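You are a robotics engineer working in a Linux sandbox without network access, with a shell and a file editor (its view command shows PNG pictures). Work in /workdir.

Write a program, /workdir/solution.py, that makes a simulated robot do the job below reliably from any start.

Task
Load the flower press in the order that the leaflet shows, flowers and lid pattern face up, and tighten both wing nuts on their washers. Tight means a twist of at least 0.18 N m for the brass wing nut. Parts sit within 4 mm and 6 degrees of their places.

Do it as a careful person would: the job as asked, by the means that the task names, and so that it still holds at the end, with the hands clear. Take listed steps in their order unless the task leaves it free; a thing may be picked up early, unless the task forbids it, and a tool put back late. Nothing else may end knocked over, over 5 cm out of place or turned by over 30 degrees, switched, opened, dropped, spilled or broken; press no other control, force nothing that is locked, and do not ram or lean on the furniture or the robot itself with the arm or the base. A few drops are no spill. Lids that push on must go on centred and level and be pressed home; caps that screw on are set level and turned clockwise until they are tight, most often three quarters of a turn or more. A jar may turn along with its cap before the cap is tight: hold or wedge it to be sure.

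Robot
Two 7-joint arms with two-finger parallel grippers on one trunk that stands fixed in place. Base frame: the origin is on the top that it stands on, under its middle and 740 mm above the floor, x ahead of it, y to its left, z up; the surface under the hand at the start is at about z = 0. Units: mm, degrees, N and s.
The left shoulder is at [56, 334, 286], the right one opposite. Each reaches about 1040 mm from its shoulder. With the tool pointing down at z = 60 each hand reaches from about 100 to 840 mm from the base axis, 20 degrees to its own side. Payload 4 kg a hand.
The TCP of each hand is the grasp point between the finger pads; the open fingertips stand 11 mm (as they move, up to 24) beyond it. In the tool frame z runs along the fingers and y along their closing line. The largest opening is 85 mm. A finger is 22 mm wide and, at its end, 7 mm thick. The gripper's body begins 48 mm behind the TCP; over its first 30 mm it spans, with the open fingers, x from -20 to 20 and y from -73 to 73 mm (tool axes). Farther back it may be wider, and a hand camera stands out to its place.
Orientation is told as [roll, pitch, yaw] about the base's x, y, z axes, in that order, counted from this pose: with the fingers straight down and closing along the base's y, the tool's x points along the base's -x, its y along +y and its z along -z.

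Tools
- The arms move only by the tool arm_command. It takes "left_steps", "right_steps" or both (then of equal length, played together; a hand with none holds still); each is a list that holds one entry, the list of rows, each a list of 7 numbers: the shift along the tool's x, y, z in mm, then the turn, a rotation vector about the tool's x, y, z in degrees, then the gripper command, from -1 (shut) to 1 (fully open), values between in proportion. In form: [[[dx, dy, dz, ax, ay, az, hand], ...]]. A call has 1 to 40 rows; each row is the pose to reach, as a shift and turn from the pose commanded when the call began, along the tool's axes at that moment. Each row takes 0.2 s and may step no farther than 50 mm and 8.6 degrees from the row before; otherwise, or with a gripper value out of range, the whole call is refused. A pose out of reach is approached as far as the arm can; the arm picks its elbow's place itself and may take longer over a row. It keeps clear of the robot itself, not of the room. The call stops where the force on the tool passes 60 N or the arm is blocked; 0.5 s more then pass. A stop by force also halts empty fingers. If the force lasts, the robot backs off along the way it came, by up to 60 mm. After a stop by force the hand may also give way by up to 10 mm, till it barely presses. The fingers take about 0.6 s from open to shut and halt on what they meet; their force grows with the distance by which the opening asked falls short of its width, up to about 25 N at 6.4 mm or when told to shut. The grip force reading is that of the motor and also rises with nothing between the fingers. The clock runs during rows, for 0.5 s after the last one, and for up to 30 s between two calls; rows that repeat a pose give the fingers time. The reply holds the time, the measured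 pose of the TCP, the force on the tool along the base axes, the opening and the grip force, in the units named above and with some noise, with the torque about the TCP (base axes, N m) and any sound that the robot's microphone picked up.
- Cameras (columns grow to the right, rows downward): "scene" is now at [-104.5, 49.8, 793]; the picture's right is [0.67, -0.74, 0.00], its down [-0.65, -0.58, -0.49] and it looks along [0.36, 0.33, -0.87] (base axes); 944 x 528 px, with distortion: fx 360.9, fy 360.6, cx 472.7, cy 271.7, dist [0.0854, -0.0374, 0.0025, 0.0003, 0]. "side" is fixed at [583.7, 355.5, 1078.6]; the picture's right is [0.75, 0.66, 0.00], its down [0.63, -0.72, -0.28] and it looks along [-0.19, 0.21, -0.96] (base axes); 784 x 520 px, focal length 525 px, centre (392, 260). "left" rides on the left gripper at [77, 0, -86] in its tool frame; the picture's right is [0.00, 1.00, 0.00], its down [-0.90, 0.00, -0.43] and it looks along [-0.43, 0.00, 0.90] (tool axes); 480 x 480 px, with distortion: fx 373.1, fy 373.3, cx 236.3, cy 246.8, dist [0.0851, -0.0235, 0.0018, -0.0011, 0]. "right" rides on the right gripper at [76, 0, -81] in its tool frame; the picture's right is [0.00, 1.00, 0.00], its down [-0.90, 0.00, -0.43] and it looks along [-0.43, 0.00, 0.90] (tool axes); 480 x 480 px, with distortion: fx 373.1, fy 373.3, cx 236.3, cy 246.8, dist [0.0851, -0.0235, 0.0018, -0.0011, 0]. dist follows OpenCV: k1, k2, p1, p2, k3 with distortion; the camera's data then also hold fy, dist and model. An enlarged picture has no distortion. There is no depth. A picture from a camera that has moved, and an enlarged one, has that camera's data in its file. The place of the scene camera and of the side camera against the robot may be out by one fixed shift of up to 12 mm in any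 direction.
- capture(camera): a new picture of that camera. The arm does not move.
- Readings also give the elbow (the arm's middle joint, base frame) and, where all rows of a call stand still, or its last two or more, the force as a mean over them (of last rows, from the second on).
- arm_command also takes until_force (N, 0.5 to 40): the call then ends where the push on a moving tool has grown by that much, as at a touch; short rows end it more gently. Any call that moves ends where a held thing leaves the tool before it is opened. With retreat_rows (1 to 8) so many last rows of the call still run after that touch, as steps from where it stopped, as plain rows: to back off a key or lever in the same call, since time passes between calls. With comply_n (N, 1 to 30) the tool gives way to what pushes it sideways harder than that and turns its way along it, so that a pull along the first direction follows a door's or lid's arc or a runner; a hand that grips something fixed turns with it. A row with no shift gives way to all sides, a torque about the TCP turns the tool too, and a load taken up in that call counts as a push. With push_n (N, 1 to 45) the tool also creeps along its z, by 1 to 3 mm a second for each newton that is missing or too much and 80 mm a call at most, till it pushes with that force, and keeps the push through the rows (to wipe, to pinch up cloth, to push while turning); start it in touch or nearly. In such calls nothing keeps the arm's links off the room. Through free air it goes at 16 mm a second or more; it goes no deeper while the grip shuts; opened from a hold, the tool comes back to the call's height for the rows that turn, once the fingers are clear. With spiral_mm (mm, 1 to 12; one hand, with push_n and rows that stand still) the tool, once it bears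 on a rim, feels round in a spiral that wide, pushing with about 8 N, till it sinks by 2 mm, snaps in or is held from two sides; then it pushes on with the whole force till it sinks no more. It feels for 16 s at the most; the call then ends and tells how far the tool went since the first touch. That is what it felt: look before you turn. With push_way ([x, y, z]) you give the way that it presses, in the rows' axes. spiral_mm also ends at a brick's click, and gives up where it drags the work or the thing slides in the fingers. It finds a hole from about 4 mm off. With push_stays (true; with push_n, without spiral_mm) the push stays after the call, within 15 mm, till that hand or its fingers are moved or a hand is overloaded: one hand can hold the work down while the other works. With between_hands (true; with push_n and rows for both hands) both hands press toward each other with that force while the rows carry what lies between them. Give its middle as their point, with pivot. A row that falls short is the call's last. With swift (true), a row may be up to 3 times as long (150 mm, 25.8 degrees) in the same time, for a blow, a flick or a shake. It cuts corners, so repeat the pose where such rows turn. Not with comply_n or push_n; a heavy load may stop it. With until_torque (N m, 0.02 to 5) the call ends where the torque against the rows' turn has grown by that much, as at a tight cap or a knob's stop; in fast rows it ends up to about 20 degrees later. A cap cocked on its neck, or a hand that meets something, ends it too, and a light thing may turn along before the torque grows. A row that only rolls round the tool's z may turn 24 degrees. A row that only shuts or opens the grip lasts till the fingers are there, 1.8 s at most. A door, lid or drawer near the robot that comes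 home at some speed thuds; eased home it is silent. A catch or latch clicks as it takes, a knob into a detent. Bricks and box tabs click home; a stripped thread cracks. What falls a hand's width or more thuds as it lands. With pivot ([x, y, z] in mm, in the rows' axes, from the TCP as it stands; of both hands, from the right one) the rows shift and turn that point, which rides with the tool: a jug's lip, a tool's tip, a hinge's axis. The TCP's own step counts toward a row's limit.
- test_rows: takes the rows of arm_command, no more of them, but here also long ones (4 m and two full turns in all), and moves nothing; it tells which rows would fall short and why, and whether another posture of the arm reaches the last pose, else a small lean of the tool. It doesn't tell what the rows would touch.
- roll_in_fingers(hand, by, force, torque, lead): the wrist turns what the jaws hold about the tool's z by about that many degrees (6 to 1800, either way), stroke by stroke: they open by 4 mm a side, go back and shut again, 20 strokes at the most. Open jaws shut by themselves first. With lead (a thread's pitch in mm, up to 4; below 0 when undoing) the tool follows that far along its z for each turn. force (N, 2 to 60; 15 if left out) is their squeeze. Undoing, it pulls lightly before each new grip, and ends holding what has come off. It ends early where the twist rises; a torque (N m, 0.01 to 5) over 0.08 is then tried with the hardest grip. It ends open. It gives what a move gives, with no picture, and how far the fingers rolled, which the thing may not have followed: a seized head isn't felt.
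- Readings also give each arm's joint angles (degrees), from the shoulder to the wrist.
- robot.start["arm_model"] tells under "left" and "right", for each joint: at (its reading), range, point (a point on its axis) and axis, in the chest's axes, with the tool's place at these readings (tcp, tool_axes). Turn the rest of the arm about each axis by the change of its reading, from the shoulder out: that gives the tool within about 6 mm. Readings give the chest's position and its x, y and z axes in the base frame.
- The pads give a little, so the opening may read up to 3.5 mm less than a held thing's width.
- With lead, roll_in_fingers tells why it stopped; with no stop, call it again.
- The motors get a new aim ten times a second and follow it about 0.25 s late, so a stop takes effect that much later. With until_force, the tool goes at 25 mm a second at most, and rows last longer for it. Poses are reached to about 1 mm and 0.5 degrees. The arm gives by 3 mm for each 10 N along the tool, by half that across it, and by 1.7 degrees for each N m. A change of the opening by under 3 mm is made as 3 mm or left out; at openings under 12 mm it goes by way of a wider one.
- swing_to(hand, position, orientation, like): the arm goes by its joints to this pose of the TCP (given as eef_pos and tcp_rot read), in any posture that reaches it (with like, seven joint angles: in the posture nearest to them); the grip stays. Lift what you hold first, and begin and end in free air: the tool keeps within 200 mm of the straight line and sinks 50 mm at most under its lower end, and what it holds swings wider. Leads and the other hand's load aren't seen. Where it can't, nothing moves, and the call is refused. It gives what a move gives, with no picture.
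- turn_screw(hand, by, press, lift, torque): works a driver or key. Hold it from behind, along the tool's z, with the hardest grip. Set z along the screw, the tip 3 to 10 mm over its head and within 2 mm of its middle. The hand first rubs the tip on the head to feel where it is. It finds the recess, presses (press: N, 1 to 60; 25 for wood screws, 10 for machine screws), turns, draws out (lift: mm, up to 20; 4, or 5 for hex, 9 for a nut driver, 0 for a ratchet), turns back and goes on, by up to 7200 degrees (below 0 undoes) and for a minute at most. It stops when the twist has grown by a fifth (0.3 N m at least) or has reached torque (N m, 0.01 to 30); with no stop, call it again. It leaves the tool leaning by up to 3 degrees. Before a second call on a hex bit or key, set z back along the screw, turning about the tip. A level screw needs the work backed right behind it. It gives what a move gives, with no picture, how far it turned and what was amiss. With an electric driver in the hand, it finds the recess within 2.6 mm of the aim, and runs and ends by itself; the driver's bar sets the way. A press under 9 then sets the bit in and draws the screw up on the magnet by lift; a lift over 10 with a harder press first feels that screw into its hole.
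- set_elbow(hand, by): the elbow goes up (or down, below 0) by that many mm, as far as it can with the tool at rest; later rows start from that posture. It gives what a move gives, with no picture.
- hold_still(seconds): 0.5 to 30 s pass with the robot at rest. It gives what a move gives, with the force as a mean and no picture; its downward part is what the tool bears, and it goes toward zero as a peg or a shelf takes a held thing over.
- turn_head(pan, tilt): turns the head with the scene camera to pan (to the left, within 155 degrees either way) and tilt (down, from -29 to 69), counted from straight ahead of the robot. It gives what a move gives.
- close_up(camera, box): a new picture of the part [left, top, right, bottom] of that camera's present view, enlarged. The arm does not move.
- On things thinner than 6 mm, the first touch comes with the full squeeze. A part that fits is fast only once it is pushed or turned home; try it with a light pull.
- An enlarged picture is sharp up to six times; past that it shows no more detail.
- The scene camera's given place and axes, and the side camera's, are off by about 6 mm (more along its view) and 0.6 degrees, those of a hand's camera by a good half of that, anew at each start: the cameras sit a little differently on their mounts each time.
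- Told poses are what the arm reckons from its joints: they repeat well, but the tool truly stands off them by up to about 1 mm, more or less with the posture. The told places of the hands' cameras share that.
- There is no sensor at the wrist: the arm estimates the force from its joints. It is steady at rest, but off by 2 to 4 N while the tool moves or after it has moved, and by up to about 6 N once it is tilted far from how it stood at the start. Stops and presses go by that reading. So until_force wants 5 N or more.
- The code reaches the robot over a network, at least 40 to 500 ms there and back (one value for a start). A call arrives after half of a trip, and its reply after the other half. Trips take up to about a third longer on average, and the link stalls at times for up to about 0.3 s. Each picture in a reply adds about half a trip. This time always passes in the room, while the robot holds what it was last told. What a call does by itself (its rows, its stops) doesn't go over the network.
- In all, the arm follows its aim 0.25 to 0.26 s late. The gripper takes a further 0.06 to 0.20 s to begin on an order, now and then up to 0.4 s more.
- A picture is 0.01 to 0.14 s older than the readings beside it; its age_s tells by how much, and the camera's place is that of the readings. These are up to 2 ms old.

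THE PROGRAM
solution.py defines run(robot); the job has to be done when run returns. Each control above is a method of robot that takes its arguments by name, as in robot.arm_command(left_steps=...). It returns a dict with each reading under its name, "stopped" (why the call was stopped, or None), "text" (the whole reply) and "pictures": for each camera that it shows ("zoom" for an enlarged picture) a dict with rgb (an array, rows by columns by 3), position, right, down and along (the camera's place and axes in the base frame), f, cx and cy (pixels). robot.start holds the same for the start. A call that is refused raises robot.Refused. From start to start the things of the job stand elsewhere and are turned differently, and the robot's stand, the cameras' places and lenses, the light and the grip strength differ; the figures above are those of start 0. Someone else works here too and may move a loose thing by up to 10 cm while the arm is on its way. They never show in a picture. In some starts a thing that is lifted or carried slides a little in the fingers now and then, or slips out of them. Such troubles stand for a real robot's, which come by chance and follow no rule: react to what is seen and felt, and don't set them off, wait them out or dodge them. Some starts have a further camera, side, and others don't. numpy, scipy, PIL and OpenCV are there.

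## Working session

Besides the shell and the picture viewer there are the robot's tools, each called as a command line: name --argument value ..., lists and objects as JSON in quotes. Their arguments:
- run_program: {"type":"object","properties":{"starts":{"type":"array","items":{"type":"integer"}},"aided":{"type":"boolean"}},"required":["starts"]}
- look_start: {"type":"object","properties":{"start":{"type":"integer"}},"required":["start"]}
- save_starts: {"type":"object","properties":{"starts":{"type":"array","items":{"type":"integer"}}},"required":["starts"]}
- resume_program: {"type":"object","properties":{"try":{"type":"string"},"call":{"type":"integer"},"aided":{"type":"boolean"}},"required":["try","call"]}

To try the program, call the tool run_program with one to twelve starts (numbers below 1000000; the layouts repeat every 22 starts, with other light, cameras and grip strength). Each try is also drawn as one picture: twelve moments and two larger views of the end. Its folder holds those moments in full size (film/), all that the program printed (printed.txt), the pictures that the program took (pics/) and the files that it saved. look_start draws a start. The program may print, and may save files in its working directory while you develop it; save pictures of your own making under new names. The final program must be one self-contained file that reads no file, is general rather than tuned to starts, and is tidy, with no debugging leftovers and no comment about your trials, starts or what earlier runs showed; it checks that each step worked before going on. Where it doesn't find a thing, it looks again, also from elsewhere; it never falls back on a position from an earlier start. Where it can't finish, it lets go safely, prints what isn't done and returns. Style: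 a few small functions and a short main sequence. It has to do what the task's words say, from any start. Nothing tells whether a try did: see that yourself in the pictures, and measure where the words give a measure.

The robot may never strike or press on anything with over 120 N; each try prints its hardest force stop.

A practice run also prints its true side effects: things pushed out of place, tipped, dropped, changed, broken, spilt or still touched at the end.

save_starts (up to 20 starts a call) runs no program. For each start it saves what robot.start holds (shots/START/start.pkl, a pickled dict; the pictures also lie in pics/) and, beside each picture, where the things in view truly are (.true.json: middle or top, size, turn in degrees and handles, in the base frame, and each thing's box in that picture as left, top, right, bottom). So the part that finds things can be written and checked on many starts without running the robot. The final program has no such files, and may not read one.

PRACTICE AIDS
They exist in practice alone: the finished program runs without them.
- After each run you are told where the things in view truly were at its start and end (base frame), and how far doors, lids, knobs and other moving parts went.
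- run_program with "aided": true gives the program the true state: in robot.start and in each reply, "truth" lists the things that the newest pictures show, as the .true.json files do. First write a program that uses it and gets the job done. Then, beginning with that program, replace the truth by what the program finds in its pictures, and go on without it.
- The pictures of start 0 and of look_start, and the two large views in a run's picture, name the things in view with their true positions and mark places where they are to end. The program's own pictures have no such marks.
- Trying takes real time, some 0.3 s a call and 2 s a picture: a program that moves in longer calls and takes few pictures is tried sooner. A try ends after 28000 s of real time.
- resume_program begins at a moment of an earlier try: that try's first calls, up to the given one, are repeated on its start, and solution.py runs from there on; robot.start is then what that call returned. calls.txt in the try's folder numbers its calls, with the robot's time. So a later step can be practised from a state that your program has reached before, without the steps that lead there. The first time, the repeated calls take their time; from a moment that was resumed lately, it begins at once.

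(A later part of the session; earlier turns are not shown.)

```bash
cd /workdir && wc -l solution.py && sed -n 1,330p solution.py
```

```text
1537 solution.py
"""Load the flower press as its leaflet shows and tighten both wing nuts (mm, degrees, N)."""
import contextlib
from functools import partial

import cv2
import numpy as np
from numpy.linalg import norm
from scipy import ndimage, optimize
from scipy.spatial.transform import Rotation

UP = np.array([0.0, 0.0, 1.0])
DOWNWARD = np.diag([-1.0, 1.0, -1.0])
NOTHING = np.zeros((1, 3))
UPPER_ARM, FOREARM, WRIST, HEADROOM = 421.0, 314.0, 310.0, 78.0


class Trouble(Exception):
    """A step did not come out as it should."""


def expect(condition, complaint):
    if not condition:
        raise Trouble(complaint)


# Geometry

def turn(vector):
    return Rotation.from_rotvec(vector, degrees=True).as_matrix()


def turn_of(matrix):
    return Rotation.from_matrix(matrix).as_rotvec(degrees=True)


def spin(yaw):
    return turn(UP * yaw)


def wrap(angle, period=360.0):
    return (angle + period / 2) % period - period / 2


def bearing(vector):
    return np.degrees(np.arctan2(vector[1], vector[0]))


def attitude(yaw, lean=0.0, roll=0.0):
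    """Tool axes; a positive lean swings the hand's camera over the top."""
    return Rotation.from_euler('xyz', [roll, lean, yaw], degrees=True).as_matrix() @ DOWNWARD


def angles_of(axes):
    return Rotation.from_matrix(axes @ DOWNWARD).as_euler('xyz', degrees=True)[::-1]


def block(xs, ys, zs):
    return np.array([[x, y, z] for x in xs for y in ys for z in zs], float)


def ring(radius, centre=(0, 0, 0), count=24):
    angle = np.linspace(0, 2 * np.pi, count, endpoint=False)
    return np.stack([np.cos(angle), np.sin(angle), 0 * angle], -1) * radius + centre


class Pose:
    """A place with axes; for a fitted thing also the share of its edges that show and that the picture bears out."""

    def __init__(self, place, axes=np.eye(3), support=0.0, seen=0.0):
        self.place, self.axes, self.support, self.seen = np.array(place, float), axes, support, seen

    def __add__(self, shift):
        return Pose(self.place + shift, self.axes)

    def __matmul__(self, other):
        return Pose(self.at(other.place), self.axes @ other.axes)

    def inverse(self):
        return Pose(-self.place @ self.axes, self.axes.T)

    def at(self, points):
        return self.place + np.asarray(points, float) @ self.axes.T

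    def turned(self, vector):
        return Pose(self.place, self.axes @ turn(vector))

    def lifted_to(self, height):
        return Pose([*self.place[:2], height], self.axes)

    def gap_to(self, other):
        return norm((self.place - other.place)[:2])

    @property
    def yaw(self):
        return bearing(self.axes[:, 0])

    @property
    def tilt(self):
        return np.degrees(np.arccos(np.clip(self.axes[2, 2], -1, 1)))


def finger_length(gap):
    """How far the fingertips stand beyond the TCP at this opening."""
    return np.sqrt(57.15 ** 2 - (gap / 2 - 5.2) ** 2) - 32.5


def gripper_solids(gap, spare=0.0):
    """The fingers and their links as convex bodies in the tool frame."""
    tip, inner = finger_length(gap), gap / 2
    finger = np.vstack([block([-11 - spare, 11 + spare], [inner - spare, inner + 7 + spare], [tip + spare]),
                        block([-11 - spare, 11 + spare], [inner - spare, inner + 13 + spare], [tip - 38])])
    links = np.vstack([block([-19, 19], [inner + 4, inner + 33], [tip - 42]), block([-19, 19], [inner + 4, 62], [-55])])
    return [finger, finger * [1, -1, 1], links, links * [1, -1, 1]]


def gripper_points(width, opening):
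    """Points all over the gripper as it closes from an opening to a width, in the tool frame."""
    across = np.outer([-1, 1], np.linspace(width / 2, opening / 2 + 8, 3)).ravel()
    return np.vstack([block(np.linspace(-11, 11, 5), across, finger_length(width) - np.array([0, 4, 8, 14, 24, 36])),
                      block(np.linspace(-19, 19, 5), np.linspace(-1, 1, 15) * (opening / 2 + 34), [finger_length(opening) - 42]),
                      block([-20, 20], np.linspace(-70, 70, 9), [-50, -75]), block([-45, 45], [-40, 0, 40], [-85, -120, -160])])


# The robot

def camera_pose(picture):
    axes = np.array([picture[k] for k in ('right', 'down', 'along')]).T
    return Pose(picture['position'], Rotation.from_matrix(axes).as_matrix())


class View:
    """A hand camera's picture with its place in the base frame."""

    def __init__(self, picture, hand):
        self.rgb, self.gap = picture['rgb'], hand.gap
        self.tool = Pose(hand.now.place, camera_pose(picture).axes @ hand.camera.axes.T)
        self.told = self.tool @ hand.camera
        self.focal = np.array([picture['f'], picture.get('fy', picture['f'])])
        self.centre = np.array([picture['cx'], picture['cy']])
        self.dist = np.array(picture.get('dist', np.zeros(5)), float)
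        self.correct(hand.mount)
        self.prepare()

    def prepare(self):
        self.colour = self.rgb.astype(np.float32)
        self.clear = np.pad(np.full(np.subtract(self.rgb.shape[:2], 4), 255, np.uint8), 2)
        for solid in gripper_solids(self.gap, 1.2):
            self.hide(self.tool.at(solid))

    def correct(self, mount):
        """Apply the camera's shift and turn on its mount, given in tool axes."""
        self.eye = self.told.place + self.tool.axes @ mount[:3]
        self.axes = turn(self.tool.axes @ mount[3:]) @ self.told.axes

    def project(self, points):
        local = (points - self.eye) @ self.axes
        flat = np.clip(local[..., :2] / np.maximum(local[..., 2:], 1e-3), -1.2, 1.2)
        x, y, (k1, k2, p1, p2, k3) = flat[..., 0], flat[..., 1], self.dist
        r = x * x + y * y
        bend = np.stack([2 * p1 * x * y + p2 * (r + 2 * x * x), p1 * (r + 2 * y * y) + 2 * p2 * x * y], -1)
        return (flat * (1 + r * (k1 + r * (k2 + r * k3)))[..., None] + bend) * self.focal + self.centre

    def slid(self, points, height):
        """The points at this height that show at the same places of the picture."""
        return self.eye + (points - self.eye) * (height - self.eye[2]) / (points[..., 2:] - self.eye[2])

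    def middle(self, height):
        """The point at this height that shows in the middle of what the fingers leave of the picture."""
        return self.slid(self.eye + self.axes @ [0, -0.11, 1], height)

    def pixels(self, places, image=None):
        flat = places.reshape(-1, 2).astype(np.float32)
        padded = np.pad(flat, ((0, 1024 - len(flat) % 1024), (0, 0))).reshape(-1, 1024, 2)
        values = cv2.remap(self.colour if image is None else image, padded, None, cv2.INTER_LINEAR)
        values = values.reshape(padded.size // 2, -1)
        return values[:len(flat)].reshape(*places.shape[:-1], values.shape[1])

    def sees(self, places):
        return self.pixels(places, self.clear)[..., 0] > 250

    def hide(self, corners):
        """Leave out the part of the picture that this convex body covers."""
        cv2.fillConvexPoly(self.clear, cv2.convexHull(self.project(corners).astype(np.int32)), 0)

    def clutter(self, corners):
        """A map of all in the picture that is neither the bare blue table nor the convex body with these corners."""
        busy = (self.colour[..., 0] > self.colour[..., 2]).astype(np.float32)
        return cv2.fillConvexPoly(busy, cv2.convexHull(self.project(corners).astype(np.int32)), 0)

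    def plan(self, pose, half, grain=1.0):
        """A patch of a pose's x-y plane as seen from above: its x and y, its colours and which of them show."""
        x, y = np.meshgrid(*(np.arange(-h, h + grain / 2, grain) for h in half))
        places = self.project(pose.at(np.stack([x, y, 0 * x], -1)))
        return x, y, self.pixels(places), self.sees(places)


class Hand:
    """One arm with its gripper and camera."""

    def __init__(self, robot, side):
        self.robot, self.side, self.sign = robot, side, 1 if side == 'left' else -1
        self.shoulder = np.array(robot.start['arm_model'][side]['point'][1]) + robot.start['chest position']
        self.mount, self.burden = np.zeros(6), NOTHING
        self.note(robot.start)
        self.aim, self.aim_gap = self.now, min(self.gap, 85.0)
        self.camera = self.now.inverse() @ camera_pose(robot.start['pictures'][side])

    def note(self, reply):
        self.reply = reply
        self.now = Pose(reply[f'{self.side}_eef_pos'], attitude(*reply[f'{self.side}_tcp_rot'][::-1]))
        self.gap = reply[f'{self.side}_finger_gap']
        self.force = np.array(reply[f'{self.side}_wrist_force'])
        self.torque = np.array(reply[f'{self.side}_ft_torque'])
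        self.joints = np.array(reply[f'{self.side}_joint angles'])

    def play(self, poses, **options):
        """Run through these poses, one a row; tell whether the arm was stopped on the way."""
        for first in range(0, len(poses), 40):
            part = poses[first:first + 40]
            steps = [self.aim.inverse() @ pose for pose in part]
            rows = [np.r_[step.place, turn_of(step.axes), self.aim_gap / 42.5 - 1].tolist() for step in steps]
            self.note(self.robot.arm_command(**{f'{self.side}_steps': [rows]}, **options))
            self.aim = self.now if self.reply['stopped'] or 'out of reach' in self.reply['text'] else part[-1]
            if 'left the tool' in (self.reply['stopped'] or ''):
                self.burden = NOTHING
                raise Trouble('the part has slipped out of the fingers')
            if self.reply['stopped']:
                return True
        return False

    @staticmethod
    def path(start, goal, step=45.0, swing=None, arch=1):
        """Rows along a line, turning by the given yaw or else the short way round; an arch puts off the change of height."""
        begin, shift = angles_of(start.axes), goal.place - start.place
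        change = wrap(angles_of(goal.axes) - begin)
        change[0] = change[0] if swing is None else swing
        count = int(max(norm(shift * [1, 1, arch]) / step, np.hypot(abs(change[0]) + abs(change[2]), change[1]) / 8.2)) + 1
        return [Pose(start.place + shift * [k, k, k ** arch], attitude(*(begin + change * k))) for k in np.arange(1, count + 1) / count]

    def move(self, goal, step=45.0, rest=1, **options):
        return self.play(self.path(self.aim, goal, step) + [goal] * rest, **options)

    def feel(self, goal, force=8.0):
        """Go gently to a pose; tell whether something was touched before it."""
        return self.move(goal, step=4.0, until_force=force)

    def trimmed(self, goal):
        """The aim that makes up for what the joints fell short by in the last move."""
        expect(norm(self.aim.place - self.now.place) < 4 and 'out of reach' not in self.reply['text'], 'the arm does not get there')
        return self.aim @ self.now.inverse() @ goal

    def sink(self, goal):
        """Come straight down to a pose exactly."""
        self.move(goal + UP * 9, step=10.0)
        for height in (4, 0):
            self.move(self.trimmed(goal + UP * height), rest=2)

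    def grip(self, gap):
        self.aim_gap = float(np.clip(gap, 0, 85))
        self.play([self.aim])

    def limbs(self, pose):
        """The wrist, and the highest place that the elbow can take, with the tool at this pose."""
        wrist = pose.at([0, 0, -WRIST])
        line = wrist - self.shoulder
        span = norm(line)
        along = np.clip((UPPER_ARM ** 2 + span ** 2 - FOREARM ** 2) / (2 * span), -UPPER_ARM, UPPER_ARM)
        above = UP - line * line[2] / span ** 2
        return wrist, self.shoulder + line / span * along + above / norm(above) * np.sqrt(UPPER_ARM ** 2 - along ** 2)

    def wrist_angles(self, pose):
        """The wrist's bend, and its twist from the middle of its range."""
        wrist, elbow = self.limbs(pose)
        x, y, z = (wrist - elbow) @ pose.axes
        return np.degrees(np.arctan2(np.hypot(x, y), z)), np.degrees(np.arctan2(y, x))

    def ease(self, pose):
        """How far the arm stays from its limits at this pose, and the wrist from bending backwards, roughly in degrees."""
        (wrist, elbow), (bend, twist) = self.limbs(pose), self.wrist_angles(pose)
        span, forearm = norm(wrist - self.shoulder), wrist - elbow
        inward = np.cross(np.cross(elbow - self.shoulder, forearm), forearm)
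        droop = bearing(np.array([forearm / norm(forearm), inward / (norm(inward) + 1e-9)]) @ pose.axes[:, 2])
        return min((span - 245) / 2, (730 - span) / 2, 117 - bend, droop - 5, 175 - abs(twist))

    def easiest(self, poses, enough=20.0):
        """The first of these poses that the arm takes with ease, or else the least strained one."""
        return max(poses, key=lambda pose: min(self.ease(pose), enough))

    def crossing(self, start, goal):
        """Rows between two high poses that turn the way round that the wrist allows and strain the arm least."""
        sweep = wrap(bearing(self.limbs(goal)[0] - self.shoulder) - bearing(self.limbs(start)[0] - self.shoulder))
        twist = wrap(self.wrist_angles(goal)[1] + 180 * (self.joints[5] < 0))
        wanted = twist + self.sign * self.joints[6] + sweep
        yaws = angles_of(start.axes)[0], angles_of(goal.axes)[0]
        swing = wanted + wrap(yaws[1] - yaws[0] - wanted)
        early, late = Pose(start.place, goal.axes), Pose(goal.place, start.axes)
        first, last = Pose(start.place, attitude(yaws[0])), Pose(goal.place, attitude(yaws[1]))
        arches = (3, 2, 1) if start.place[2] > goal.place[2] + 100 else (1,)
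        ways = [self.path(start, goal, swing=swing, arch=arch) for arch in arches]
        ways += [self.path(start, first) + self.path(first, last, swing=swing, arch=arches[0]) + self.path(last, goal),
                 self.path(start, late, arch=arches[0]) + self.path(late, goal, swing=swing),
                 self.path(start, early, swing=swing) + self.path(early, goal, arch=arches[0])]
        eases = [min(12.0, *(self.ease(pose) for pose in way)) for way in ways]
        return next(way for way, ease in zip(ways, eases) if ease >= max(eases) - 2)

    def clear(self, pose, height=0.0):
        """The pose raised to this height, and so far that the fingers and their load pass over all the work."""
        return pose.lifted_to(max(pose.place[2], height, HEADROOM + 35, HEADROOM - (self.burden @ pose.axes[2]).min()))

    def travel(self, goal, height=0.0):
        """Rise, cross over and come down at the pose."""
        self.unfold(goal)
        start, over = self.clear(self.aim, height), self.clear(goal, height)
        rows = self.path(self.aim, start) if start.place[2] > self.aim.place[2] else []
        expect(not self.play(rows + self.crossing(start, over) + [over] * 2), 'the arm was stopped on its way')
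        self.unfold(goal)
        sag = self.limbs(self.aim)[1][2] - self.reply[f'{self.side}_elbow'][2]
        if sag > 25:
            with contextlib.suppress(self.robot.Refused):
                self.note(self.robot.set_elbow(hand=self.side, by=float(sag)))
        miss = self.now.place - self.aim.place
        self.aim = self.now if norm(miss) > 2 else self.aim + 0.3 * miss
        if norm(self.aim.place - goal.place) > 1.5:
            expect(not self.move(goal, rest=2), 'the arm was stopped on its way')

    def unfold(self, goal):
        """If the shoulder or the wrist is bent backwards and the hand is empty, swing into the plain posture high over a pose."""
        if not self.burden.any() and (self.joints[5] < 0 or self.joints[1] < 0 and abs(self.joints[2]) > 60):
            high = goal.lifted_to(max(goal.place[2], 300))
            self.move(self.aim.lifted_to(high.place[2]))
```

```bash
cd /workdir && sed -n 330,720p solution.py
```

```text
            self.move(self.aim.lifted_to(high.place[2]))
            like = [-self.sign * bearing(high.place - self.shoulder), 25, 0, 65, 0, 90, -self.sign * self.wrist_angles(high)[1]]
            with contextlib.suppress(self.robot.Refused):
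                self.note(self.robot.swing_to(hand=self.side, position=high.place.tolist(), like=np.array(like).tolist(),
                                              orientation=angles_of(high.axes)[::-1].tolist()))
                self.aim = self.now

    def stance(self, point, axes, distance, pixel=(240, 170)):
        """The pose with these axes from which the point shows at this pixel from this far."""
        ray = self.camera.axes @ np.append((np.array(pixel) - 240) / 373, 1)
        return Pose(point - axes @ (self.camera.place + self.mount[:3] + distance * ray / norm(ray)), axes)

    def look(self):
        return View(self.robot.capture(camera=self.side)['pictures'][self.side], self)

    def enlarge(self, view, point, half):
        """A closer picture of what lies within this distance of a point of the present view."""
        size = np.clip(half * view.focal[0] / norm(point - view.eye), 40, 200)
        middle = np.clip(view.project(point), size, len(view.rgb) - size)
        box = np.round([*(middle - size), *(middle + size)]).astype(int).tolist()
        return View(self.robot.close_up(camera=self.side, box=box)['pictures']['zoom'], self)


# Fitting shapes to pictures

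class Shape:
    """What draws a thing's edges in a picture: closed lines, and the outlines of convex solids."""

    def __init__(self, lines=(), solids=(), pitch=1.0):
        self.lines, self.solids, self.pitch = list(lines), list(solids), pitch

    def edges(self, view, pose):
        """Points on the edges in the thing's own frame, and the edges' normals in the picture."""
        drawn = [view.project(pose.at(solid)).astype(np.float32) for solid in self.solids]
        orders = [cv2.convexHull(flat, returnPoints=False)[:, 0] for flat in drawn]
        points, normals = [], []
        lines = [line for line in self.lines if not orders or line[0, 2] < pose.inverse().at(view.eye)[2]]
        for k, loop in enumerate([solid[order] for solid, order in zip(self.solids, orders)] + lines):
            loop = np.vstack([loop, loop[:1]])
            way = np.append(0, np.cumsum(norm(np.diff(loop, axis=0), axis=1)))
            marks = np.arange(self.pitch / 2, way[-1] - 0.05, self.pitch)
            here, ahead = (np.stack([np.interp(marks + d, way, c) for c in loop.T], -1) for d in (0, 0.05))
            flat = view.project(pose.at(here))
            along = view.project(pose.at(ahead)) - flat
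            keep = norm(along, axis=1) > 0.3 * np.percentile(norm(along, axis=1), 90) + 1e-9
            for j, order in enumerate(orders):
                if j != k < len(orders):
                    keep &= np.array([cv2.pointPolygonTest(drawn[j][order], tuple(p), False) < 0 for p in flat], bool)
            points.append(here[keep])
            normals.append(along[keep, ::-1] * [1, -1] / norm(along[keep], axis=1)[:, None])
        return np.vstack(points), np.vstack(normals)


def nearest_edges(view, flat, normals, reach):
    """How far along each normal the best colour edge lies (pixels), how strong it is, and whether it shows."""
    steps = np.arange(-np.ceil(reach) - 3, np.ceil(reach) + 3.1, 0.5)
    lines = flat[:, None] + normals[:, None] * steps[:, None]
    beside = normals[:, None, ::-1] * [1, -1]
    colours = sum(view.pixels(lines + beside * k) for k in (-1, 0, 1)) / 3
    slope = norm(ndimage.gaussian_filter1d(colours, 1.6, axis=1, order=1), axis=2) * 2
    peaks = (slope >= np.roll(slope, 1, 1)) & (slope >= np.roll(slope, -1, 1)) & (np.abs(steps) <= reach)
    best = np.clip(np.argmax(peaks * np.sqrt(slope) * (1 - 0.5 * (steps / (reach + 1)) ** 2), axis=1), 1, len(steps) - 2)
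    low, top, high = (slope[np.arange(len(flat)), best + k] for k in (-1, 0, 1))
    shift = steps[best] + 0.25 * np.clip((high - low) / np.maximum(2 * top - low - high, 1e-6), -1, 1)
    return shift, top * peaks.any(1), view.sees(lines[:, [3, len(steps) // 2, -4]]).all(1)


def refine(views, shape, pose, freedom, reach=4.0, tolerance=0.35):
    """Fit a pose to the pictures' edges; freedom is the spread of its three shifts and three turns in its own axes."""
    freedom = np.array(freedom, float)
    free = np.flatnonzero(freedom)

    def moved(values):
        change = np.zeros(6)
        change[free] = values * freedom[free]
        return pose @ Pose(change[:3], turn(change[3:]))

    def misfit(values):
        now = moved(values)
        return np.concatenate([((view.project(now.at(points)) - goal) * normals).sum(1)
                               for view, points, goal, normals in matches] + [values])

    values = np.zeros(len(free))
    for span in (reach, reach, reach / 2, reach / 4, 0, 0):
        now, matches, hits, total = moved(values), [], [], 1
        for view in views:
            scale = view.focal[0] / norm(now.place - view.eye)
            points, normals = shape.edges(view, now)
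            flat = view.project(now.at(points))
            shift, strength, shows = nearest_edges(view, flat, normals, max(span * scale, 2 * tolerance * scale, 2.0))
            good, unit = shows & (strength > 2.5), max(max(tolerance, span / 3) * scale, 0.7)
            matches.append((view, points[good], (flat + normals * shift[:, None])[good], normals[good] / unit))
            hits.append((good & (np.abs(shift) < unit))[shows])
            total += len(points)
        values = optimize.least_squares(misfit, values, loss='cauchy', f_scale=0.6, max_nfev=8).x
    hits, result = np.concatenate(hits), moved(values)
    result.support, result.seen = hits.sum() / max(len(hits), 8), len(hits) / total
    return result


def seek(view, shape, poses, radius, grain):
    """Where the picture's edges match the shape in one of these poses, shifted level by up to a radius; the best first."""
    centre = poses[0].place
    size = int(max(norm(part, axis=1).max() for part in shape.lines + shape.solids) * 1.3 / grain) + 2
    x, y, colours, shows = view.plan(Pose(centre), [(round(radius / grain) + size) * grain] * 2, grain)
    smooth = cv2.GaussianBlur(np.sqrt(colours), (0, 0), 0.8)
    slopes = (cv2.Sobel(smooth, cv2.CV_32F, 1, 0) + 1j * cv2.Sobel(smooth, cv2.CV_32F, 0, 1)) / 8
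    field = (slopes ** 2).sum(2) / ((np.abs(slopes) ** 2).sum(2) + 0.012) * ndimage.binary_erosion(shows, iterations=2)
    stretch = view.project(centre + np.eye(3)[:2]) - view.project(centre)
    scores = []
    for pose in poses:
        points, normals = shape.edges(view, pose)
        cells = (view.slid(pose.at(points), centre[2]) - centre)[:, :2] / grain
        kernel = np.zeros((2 * size + 1, 2 * size + 1), complex)
        np.add.at(kernel, tuple(np.clip(cells.round().astype(int) + size, 0, 2 * size).T[::-1]),
                  np.exp(2j * np.angle(normals @ stretch.T @ [1, 1j])) / len(points))
        scores.append(cv2.filter2D(field.real, -1, kernel.real) + cv2.filter2D(field.imag, -1, kernel.imag))
    best, which = np.max(scores, 0) * (np.hypot(x, y) <= radius), np.argmax(scores, 0)
    peaks = sorted(map(tuple, np.argwhere((best == ndimage.maximum_filter(best, size // 2 + 1)) & (best > 0.15))), key=lambda at: -best[at])
    return [Pose(poses[which[at]].place + [x[at], y[at], 0], poses[which[at]].axes, best[at]) for at in peaks[:12]]


def locate(view, shape, poses, radius, grain, freedom, count=2):
    """Search round these poses and fit the best matches; the support is zero where there is none."""
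    fits = [refine([view], shape, pose, freedom, 5 * grain, grain) for pose in seek(view, shape, poses, radius, grain)[:count]]
    return max(fits + [Pose(poses[0].place, poses[0].axes)], key=lambda pose: pose.support * min(pose.seen + 0.4, 1))


# The base and the layers

def rounded(length, width, radius=4.0):
    """The outline of a board's top face."""
    arc = ring(radius, count=12)
    signs = [(1, 1), (-1, 1), (-1, -1), (1, -1)]
    return np.vstack([arc[np.arange(3 * k, 3 * k + 4) % 12] + [x * (length / 2 - radius), y * (width / 2 - radius), 0]
                      for k, (x, y) in enumerate(signs)])


LENGTH, WIDTH, HOLE, RACK, BASE, BOLT_TOP = 176.0, 54.0, 73.0, 12.0, 16.0, 65.0
DECK_LENGTH, DECK_WIDTH, DECK, RIB = 190.0, 44.0, 8.0, 15.0
THICKNESS = {'card': 4.4, 'daisy': 3.0, 'fern': 3.0, 'viola': 3.0, 'lid': 10.0}
LEAFLET_ORDER = ['card', 'daisy', 'card', 'fern', 'card', 'viola', 'card', 'lid']
ENDS = [('first', -1), ('second', 1)]
FACE = block(range(-88, 89, 8), range(-24, 25, 8), [0])
OUTLINE = rounded(LENGTH, WIDTH)
BOARD = Shape([OUTLINE], pitch=2.0)
LAYER = Shape([OUTLINE, ring(4, (HOLE, 0, 0)), ring(4, (-HOLE, 0, 0))])
FLOWER = ring(1, count=36) * np.tile([10.4, 10.2, 9.6, 8.7, 9.6, 10.2], 6)[:, None]
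PATTERN = Shape([rounded(105, 34.4, 7)] + [FLOWER + [x, 0, 0] for x in (-27.5, 0, 27.5)], pitch=2.0)
LID = Shape([OUTLINE] + PATTERN.lines, pitch=2.0)


def bolt(height):
    """What stands out of a bolt, down to this far under its flat tip."""
    return Shape([ring(2)], [np.vstack([ring(3, UP * -height), ring(3, UP * -1), ring(2)])], pitch=0.3)


BOLT_END = bolt(3)


def find_rectangles(view, height, length=LENGTH, width=WIDTH, grain=2.0):
    """Level rectangles of this size in the picture, the best first."""
    centre = view.middle(height)
    half = min(0.95 * norm(centre - view.eye), 440)
    _, _, colours, shows = view.plan(Pose(centre), (half, half), grain / 2)
    size = (len(shows) // 2, len(shows) // 2)
    colours = cv2.resize(np.sqrt(colours), size, interpolation=cv2.INTER_AREA)
    shows = cv2.erode(cv2.resize(shows.astype(np.float32), size), np.ones((3, 3)))
    slopes = [cv2.Sobel(colours, cv2.CV_32F, *order) / 8 for order in ((1, 0), (0, 1))]
    long, short = round(length / grain / 2), round(width / grain / 2)
    best, best_yaw = np.zeros(size, np.float32), np.zeros(size, np.float32)
    for yaw in np.arange(0, 180, 2.5):
        cos, sin = np.float32(np.cos(np.radians(yaw))), np.float32(np.sin(np.radians(yaw)))
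        along, across = (norm(slopes[0] * a + slopes[1] * b, axis=2) for a, b in ((cos, sin), (-sin, cos)))
        twist = cv2.getRotationMatrix2D((size[0] / 2, size[0] / 2), yaw, 1)
        sides = []
        for edge, window, offset, axis in ((across - 2 * along, (2 * long - 4, 1), short, 0),
                                           (along - 2 * across, (1, 2 * short - 4), long, 1)):
            edge = cv2.warpAffine(np.clip(edge / 0.25, 0, 1) * shows, twist, size)
            edge = cv2.blur(edge, window, borderType=cv2.BORDER_CONSTANT)
            sides += [np.roll(edge, offset, axis), np.roll(edge, -offset, axis)]
        score = np.sqrt(sides[0] * sides[1] + 1e-6) * (0.2 + 0.4 * (sides[2] + sides[3]))
        score = cv2.warpAffine(score, twist, size, flags=cv2.WARP_INVERSE_MAP | cv2.INTER_LINEAR)
        best_yaw[score > best] = yaw
        best = np.maximum(best, score)
    peaks = np.argwhere((best == ndimage.maximum_filter(best, int(40 / grain))) & (best > 0.3))
    peaks = sorted(peaks, key=lambda peak: -best[tuple(peak)])[:14]
    return [Pose(centre + [(col + 0.25) * grain - half, (row + 0.25) * grain - half, 0], spin(best_yaw[row, col]))
            for row, col in peaks]


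def kind_of(view, pose):
    """Which layer lies at this pose, told by its colour and its picture."""
    x, y, colours, shows = view.plan(pose, (86, 24))
    logs = np.log(colours + 8)
    border, middle = shows & ((np.abs(y) > 21) | (np.abs(x) > 80)), shows & (np.abs(x) < 50) & (np.abs(y) < 12)
    if middle.sum() < 1500 or border.sum() < 300:
        return None
    ground = np.median(logs[border], axis=0)
    red, green, blue = (logs[middle] - ground).T
    if np.percentile(blue - green, 80) > 0.25:
        return 'viola'
    if np.percentile(green - (red + blue) / 2, 80) > 0.12:
        return 'fern'
    if ground[2] - ground[0] > -0.18:
        return 'daisy' if np.percentile(red - blue, 98) > 0.25 else None
    ink = np.median([darkness(view, pose, along, 6, 13.5) for along in (-27, 0, 27)])
    return 'lid' if ink + refine([view], PATTERN, pose, (1, 1, 0, 0, 0, 0.5), 2, 0.8).support > 0.8 else 'card'


def is_covered(view, pose):
    """Whether something of another colour lies across a board."""
    x, y, colours, _ = view.plan(pose, (86, 24))
    hue = np.log((colours[..., 2] + 8) / (colours[..., 0] + 8))
    return np.ptp([np.median(hue[(np.abs(y) > 20) & (np.abs(x - along) < 12)]) for along in range(-72, 73, 24)]) > 0.31


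def darkness(view, pose, along, inner, outer):
    """How much darker a board is on a small circle than on a larger one round it, in each colour."""
    rings = [np.log(view.pixels(view.project(pose.at(ring(radius, (along, 0, 0))))) + 8) for radius in (outer, inner)]
    return np.median(rings[0], axis=0) - np.median(rings[1], axis=0)


def has_holes(view, pose):
    """Whether both holes show dark, as they do where no bolt fills them."""
    return min(darkness(view, pose, along, 1.5, 8).mean() for along in (-HOLE, HOLE)) > 0.4


def boards_in(view, height):
    """The boards that lie at about this height in a picture, whole or partly covered."""
    rough = [refine([view], BOARD, pose, (6, 6, 6, 0, 0, 4), 5, 1.2) for pose in find_rectangles(view, height)]
    fitted = [refine([view], BOARD, pose, (2, 2, 3, 2, 2, 1), 3, 0.8) for pose in rough if pose.support > 0.6]
    return [pose for pose in fitted if pose.support > 0.65 and pose.seen > 0.8 and pose.tilt < 20 and -3 < pose.place[2] < BOLT_TOP]


def leaning_boards(view, point):
    """Rough poses of the boards that lie round a point in a picture, level or leaning on something."""
    boards = []
    for height, tilts in ((4, [(0, 0)]), (18, [(0, 0), (30, 0), (0, 16)]), (28, [(48, 0), (62, 0)]), (50, [(0, 0), (12, 0), (0, 16)])):
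        tilts = sorted({(way * roll, way * pitch, 0) for roll, pitch in tilts for way in (-1, 1)})
        for first in range(0, 180, 30):
            poses = [Pose([*point[:2], height], spin(yaw) @ turn(tilt)) for yaw in range(first, first + 30, 5) for tilt in tilts]
            boards += seek(view, BOARD, poses, 140, 2.5)[:3]
    boards = sorted(boards, key=lambda pose: -pose.support)[:28]
    boards = [refine([view], BOARD, pose, (8, 8, 15, 15, 10, 5) if pose.place[2] > 4 else (6, 6, 0, 0, 0, 4), 7, 1.5) for pose in boards]
    return [pose for pose in boards if pose.support > 0.55]


def layers_in(views, rough):
    """Those of these rough poses that fit a layer's face in all the pictures, each with its kind."""
    def facing(pose, view):
        return pose.axes[:, 2] @ (view.eye - pose.place) / norm(view.eye - pose.place)

    def frontal(pose):
        return max(views, key=partial(facing, pose))

    boards = [refine(views, BOARD, pose, (8, 8, 15, 15, 10, 5), 6, 1.2) for pose in rough]
    boards = [pose for pose in boards if pose.support > 0.5 and min(facing(pose, view) for view in views) > 0.3]
    boards = [refine(views, LAYER, pose, (3, 3, 6, 6, 6, 2), 2, 0.7) for pose in boards]
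    boards = [pose for pose in boards if pose.support > 0.62 and pose.seen > 0.7 and -4 < pose.place[2] < BOLT_TOP + 20]
    boards = [pose for pose in boards if min(norm(darkness(frontal(pose), pose, along, 2, 7)) for along in (-HOLE, HOLE)) > 0.2
              or pose.tilt > 35 and refine(views, BOARD, pose, np.ones(6), 1.5, 0.7).support > 0.83]
    best = [pose for pose in boards if pose is max((other for other in boards if other.gap_to(pose) < 12), key=lambda other: other.support)]
    return [(kind_of(frontal(pose), pose), pose) for pose in best]


def bolt_tip(hand, view, guess, radius=6.0):
    """The flat tip of a bolt near this pose, found in an enlarged picture."""
    close = hand.enlarge(view, guess.place, radius + 10)
    tip = locate(close, BOLT_END, [guess], radius, 0.15, (0.5, 0.5, 0, 0, 0, 0))
    return tip


def bolts_in(hand, view, guess):
    """The press as its two bolts show it, their known spacing giving the height; None if they are not there."""
    tips = [bolt_tip(hand, view, guess @ Pose([x, 0, BOLT_TOP])) for x in (-HOLE, HOLE)]
    line = tips[1].place - tips[0].place
    middle = view.eye + (tips[0].place + line / 2 - view.eye) * 2 * HOLE / norm(line)
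    press = Pose(middle - UP * BOLT_TOP, spin(bearing(line)))
    return press if min(tip.support for tip in tips) > 0.6 and abs(norm(line) - 2 * HOLE) < 5 else None


# Keeping track of the work

class Bench:
    """What is known of the work, and the looks that keep it up to date."""

    def __init__(self, hand):
        self.hand, self.press, self.top = hand, None, BASE
        self.layers, self.stacks, self.misses = [], [], []
        self.deck, self.posts = Pose([-999, 0, DECK]), {end: (9, BOLT_TOP + 2) for _, end in ENDS}
        self.held, self.load, self.way_back, self.left_at = None, None, None, None

    @property
    def lidded(self):
        return self.top > BASE + sum(THICKNESS[kind] for kind in LEAFLET_ORDER[:-1]) + 1

    def bolt(self, end, height=BOLT_TOP):
        return self.press @ Pose([end * HOLE, 0, height])

    def clearance(self, points):
        """How far the nearest of these points stays beside the press."""
        return norm(np.maximum(np.abs(self.press.inverse().at(points))[..., :2] - [LENGTH / 2, WIDTH / 2], 0), axis=-1).min()

    def intrusion(self, points):
        """How deep the worst of these points goes into the table, the washers' block, the press or what stands on it."""
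        x, y, _ = np.abs(self.deck.inverse().at(points)).T
        rib_or_peg = (np.abs(x - 25) < 5) | (np.hypot(x - 71, y) < 5)
        heights = np.where(rib_or_peg, RIB, DECK) * (x < DECK_LENGTH / 2) * (y < DECK_WIDTH / 2)
        x, y, _ = self.press.inverse().at(points).T
        heights[(np.abs(x) < LENGTH / 2 + 2) & (np.abs(y) < WIDTH / 2 + 2)] = self.top
        for end, (radius, height) in self.posts.items():
            heights[np.hypot(x - end * HOLE, y) < radius] = height
        return (heights - points[:, 2]).max()

    def missed_with(self, grip):
        """How often a grip like this has failed."""
        return sum(grip.gap_to(miss) < 25 and abs(grip.axes[:, 1] @ miss.axes[:, 1]) > 0.8 for miss in self.misses)

    def merit(self, pose):
        """How well a pose suits the arm and keeps wrist and camera off the leaflet, which stands behind the washers' block."""
        behind = -(self.deck.inverse() @ pose).at([[0, 0, 0], [0, 0, -WRIST], self.hand.camera.place])[:, 1]
        return min(self.hand.ease(pose), 12) - max(behind.max() - behind[0] - 20, 0) / 12 - max(behind.max() - 90, 0)

    def look(self):
        view = self.hand.look()
        if self.held:
            view.hide((view.tool @ self.held).at(self.load))
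        return view

    def look_at(self, point, distance, earlier=()):
        """Look down at a point with little turning of the hand, but not from behind the press or as in earlier pictures."""
        hand, yaw = self.hand, angles_of(self.hand.aim.axes)[0]
        turns = sorted(((k, lean) for k in range(-180, 180, 20) for lean in (10, 0, 22, -12, 35)),
                       key=lambda turn: abs(turn[0]) + 5 * abs(turn[1] - 8))

        def worth(stance):
            sight = (stance.at(hand.camera.place) - point) / distance
            known = any(norm(sight - (view.eye - point) / norm(view.eye - point)) < 0.25 for view in earlier)
            hidden = self.press and 0 < self.clearance(point) < 40 and self.clearance(point + 40 * sight) < self.clearance(point)
            return min(hand.ease(stance), 20) - 30 * known - 15 * bool(hidden)

        stance = max((hand.stance(point, attitude(yaw + k, lean), distance) for k, lean in turns), key=worth)
        hand.travel(stance, stance.place[2])
        return self.look()

    def take_in(self, view):
        """Note the loose layers that a picture shows, and the boards that may be the press."""
        for pose in boards_in(view, BASE) + (boards_in(view, self.top) if self.top > BASE + 10 else []):
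            shaft, whole, holed = bolt(BOLT_TOP - self.top), pose.support > 0.86, has_holes(view, pose)
            shafts = np.mean([refine([view], shaft, pose @ Pose([x, 0, BOLT_TOP - self.top]), (1, 1, 0, 0, 0, 0), 1.5, 0.7).support
                              for x in (-HOLE, HOLE)])
            self.layers = [(kind, known) for kind, known in self.layers if known.gap_to(pose) > 25 or not whole]
            if whole and holed and not (self.press and self.press.gap_to(pose) < 4):
                self.layers.append((kind_of(view, pose), pose))
            if abs(pose.place[2] - self.top) < 15 and (shafts > (0.4 if whole and not holed else 0.65) or self.lidded):
                self.stacks.append(Pose([*pose.place[:2], 0], spin(pose.yaw), shafts))

    def survey(self, found, near=None):
        """Look over the arm's side of the table, first round a likely place, until the thing is found."""
        expect(not self.held, 'the press is not where it was')
        hand = self.hand
        spots = [hand.shoulder * [1, 1, 0] + spin(hand.sign * angle) @ [radius, 0, 15]
                 for angle, radius in ((25, 520), (55, 300), (-5, 520), (45, 680), (80, 450), (15, 720), (20, 280))]
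        for spot, distance in ([] if near is None else [(near, 420)]) + [(spot, 480) for spot in spots]:
            result = found(self.look_at(spot, distance))
            if result:
                return result
        raise Trouble('not all that is needed can be seen')

    def press_in(self, view, guess):
        """The press near this pose, by its bolts or, once that is on, by its lid; None if it is not there."""
        if self.lidded:
            poses = [guess @ Pose(UP * self.top, spin(yaw)) for yaw in range(-14, 15, 2)]
            lid = locate(view, LID, poses, 30, 1.0, (2, 2, 0, 0, 0, 2))
            return lid + UP * -self.top if lid.support > 0.75 else None
        press, board = self.hand.mount.any() and bolts_in(self.hand, view, guess), Pose(UP)
        if press:
            return press
        for shift in ((0, 0, 0), (0, 12, 0), (0, -12, 0), (14, 0, 0), (-14, 0, 0)):
            if board.support < 0.88:
                fit = refine([view], BOARD, guess @ Pose(shift + UP * self.top), (8, 8, 6, 0, 0, 3), 10, 0.8)
                board = max(board, fit, key=lambda pose: pose.support)
        guess = board.lifted_to(board.place[2] - BASE if self.top == BASE else 0)
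        return bolts_in(self.hand, view, guess) if board.support > 0.6 else None

    def measure_press(self, guess):
        """Look at the press past both sides of the fingers, and of the layer in them; tell the picture if it is there."""
        hand, yaw = self.hand, 90 * np.sign(wrap(angles_of(self.hand.aim.axes)[0] - guess.yaw) + 1e-6)
        for back in [Pose([-30, 0, -80])] + [Pose([22, 0, -70])] * bool(self.held):
            hand.travel(hand.clear(hand.easiest(guess @ Pose(UP * BOLT_TOP, attitude(yaw + flip)) @ back for flip in (0, 180))))
```

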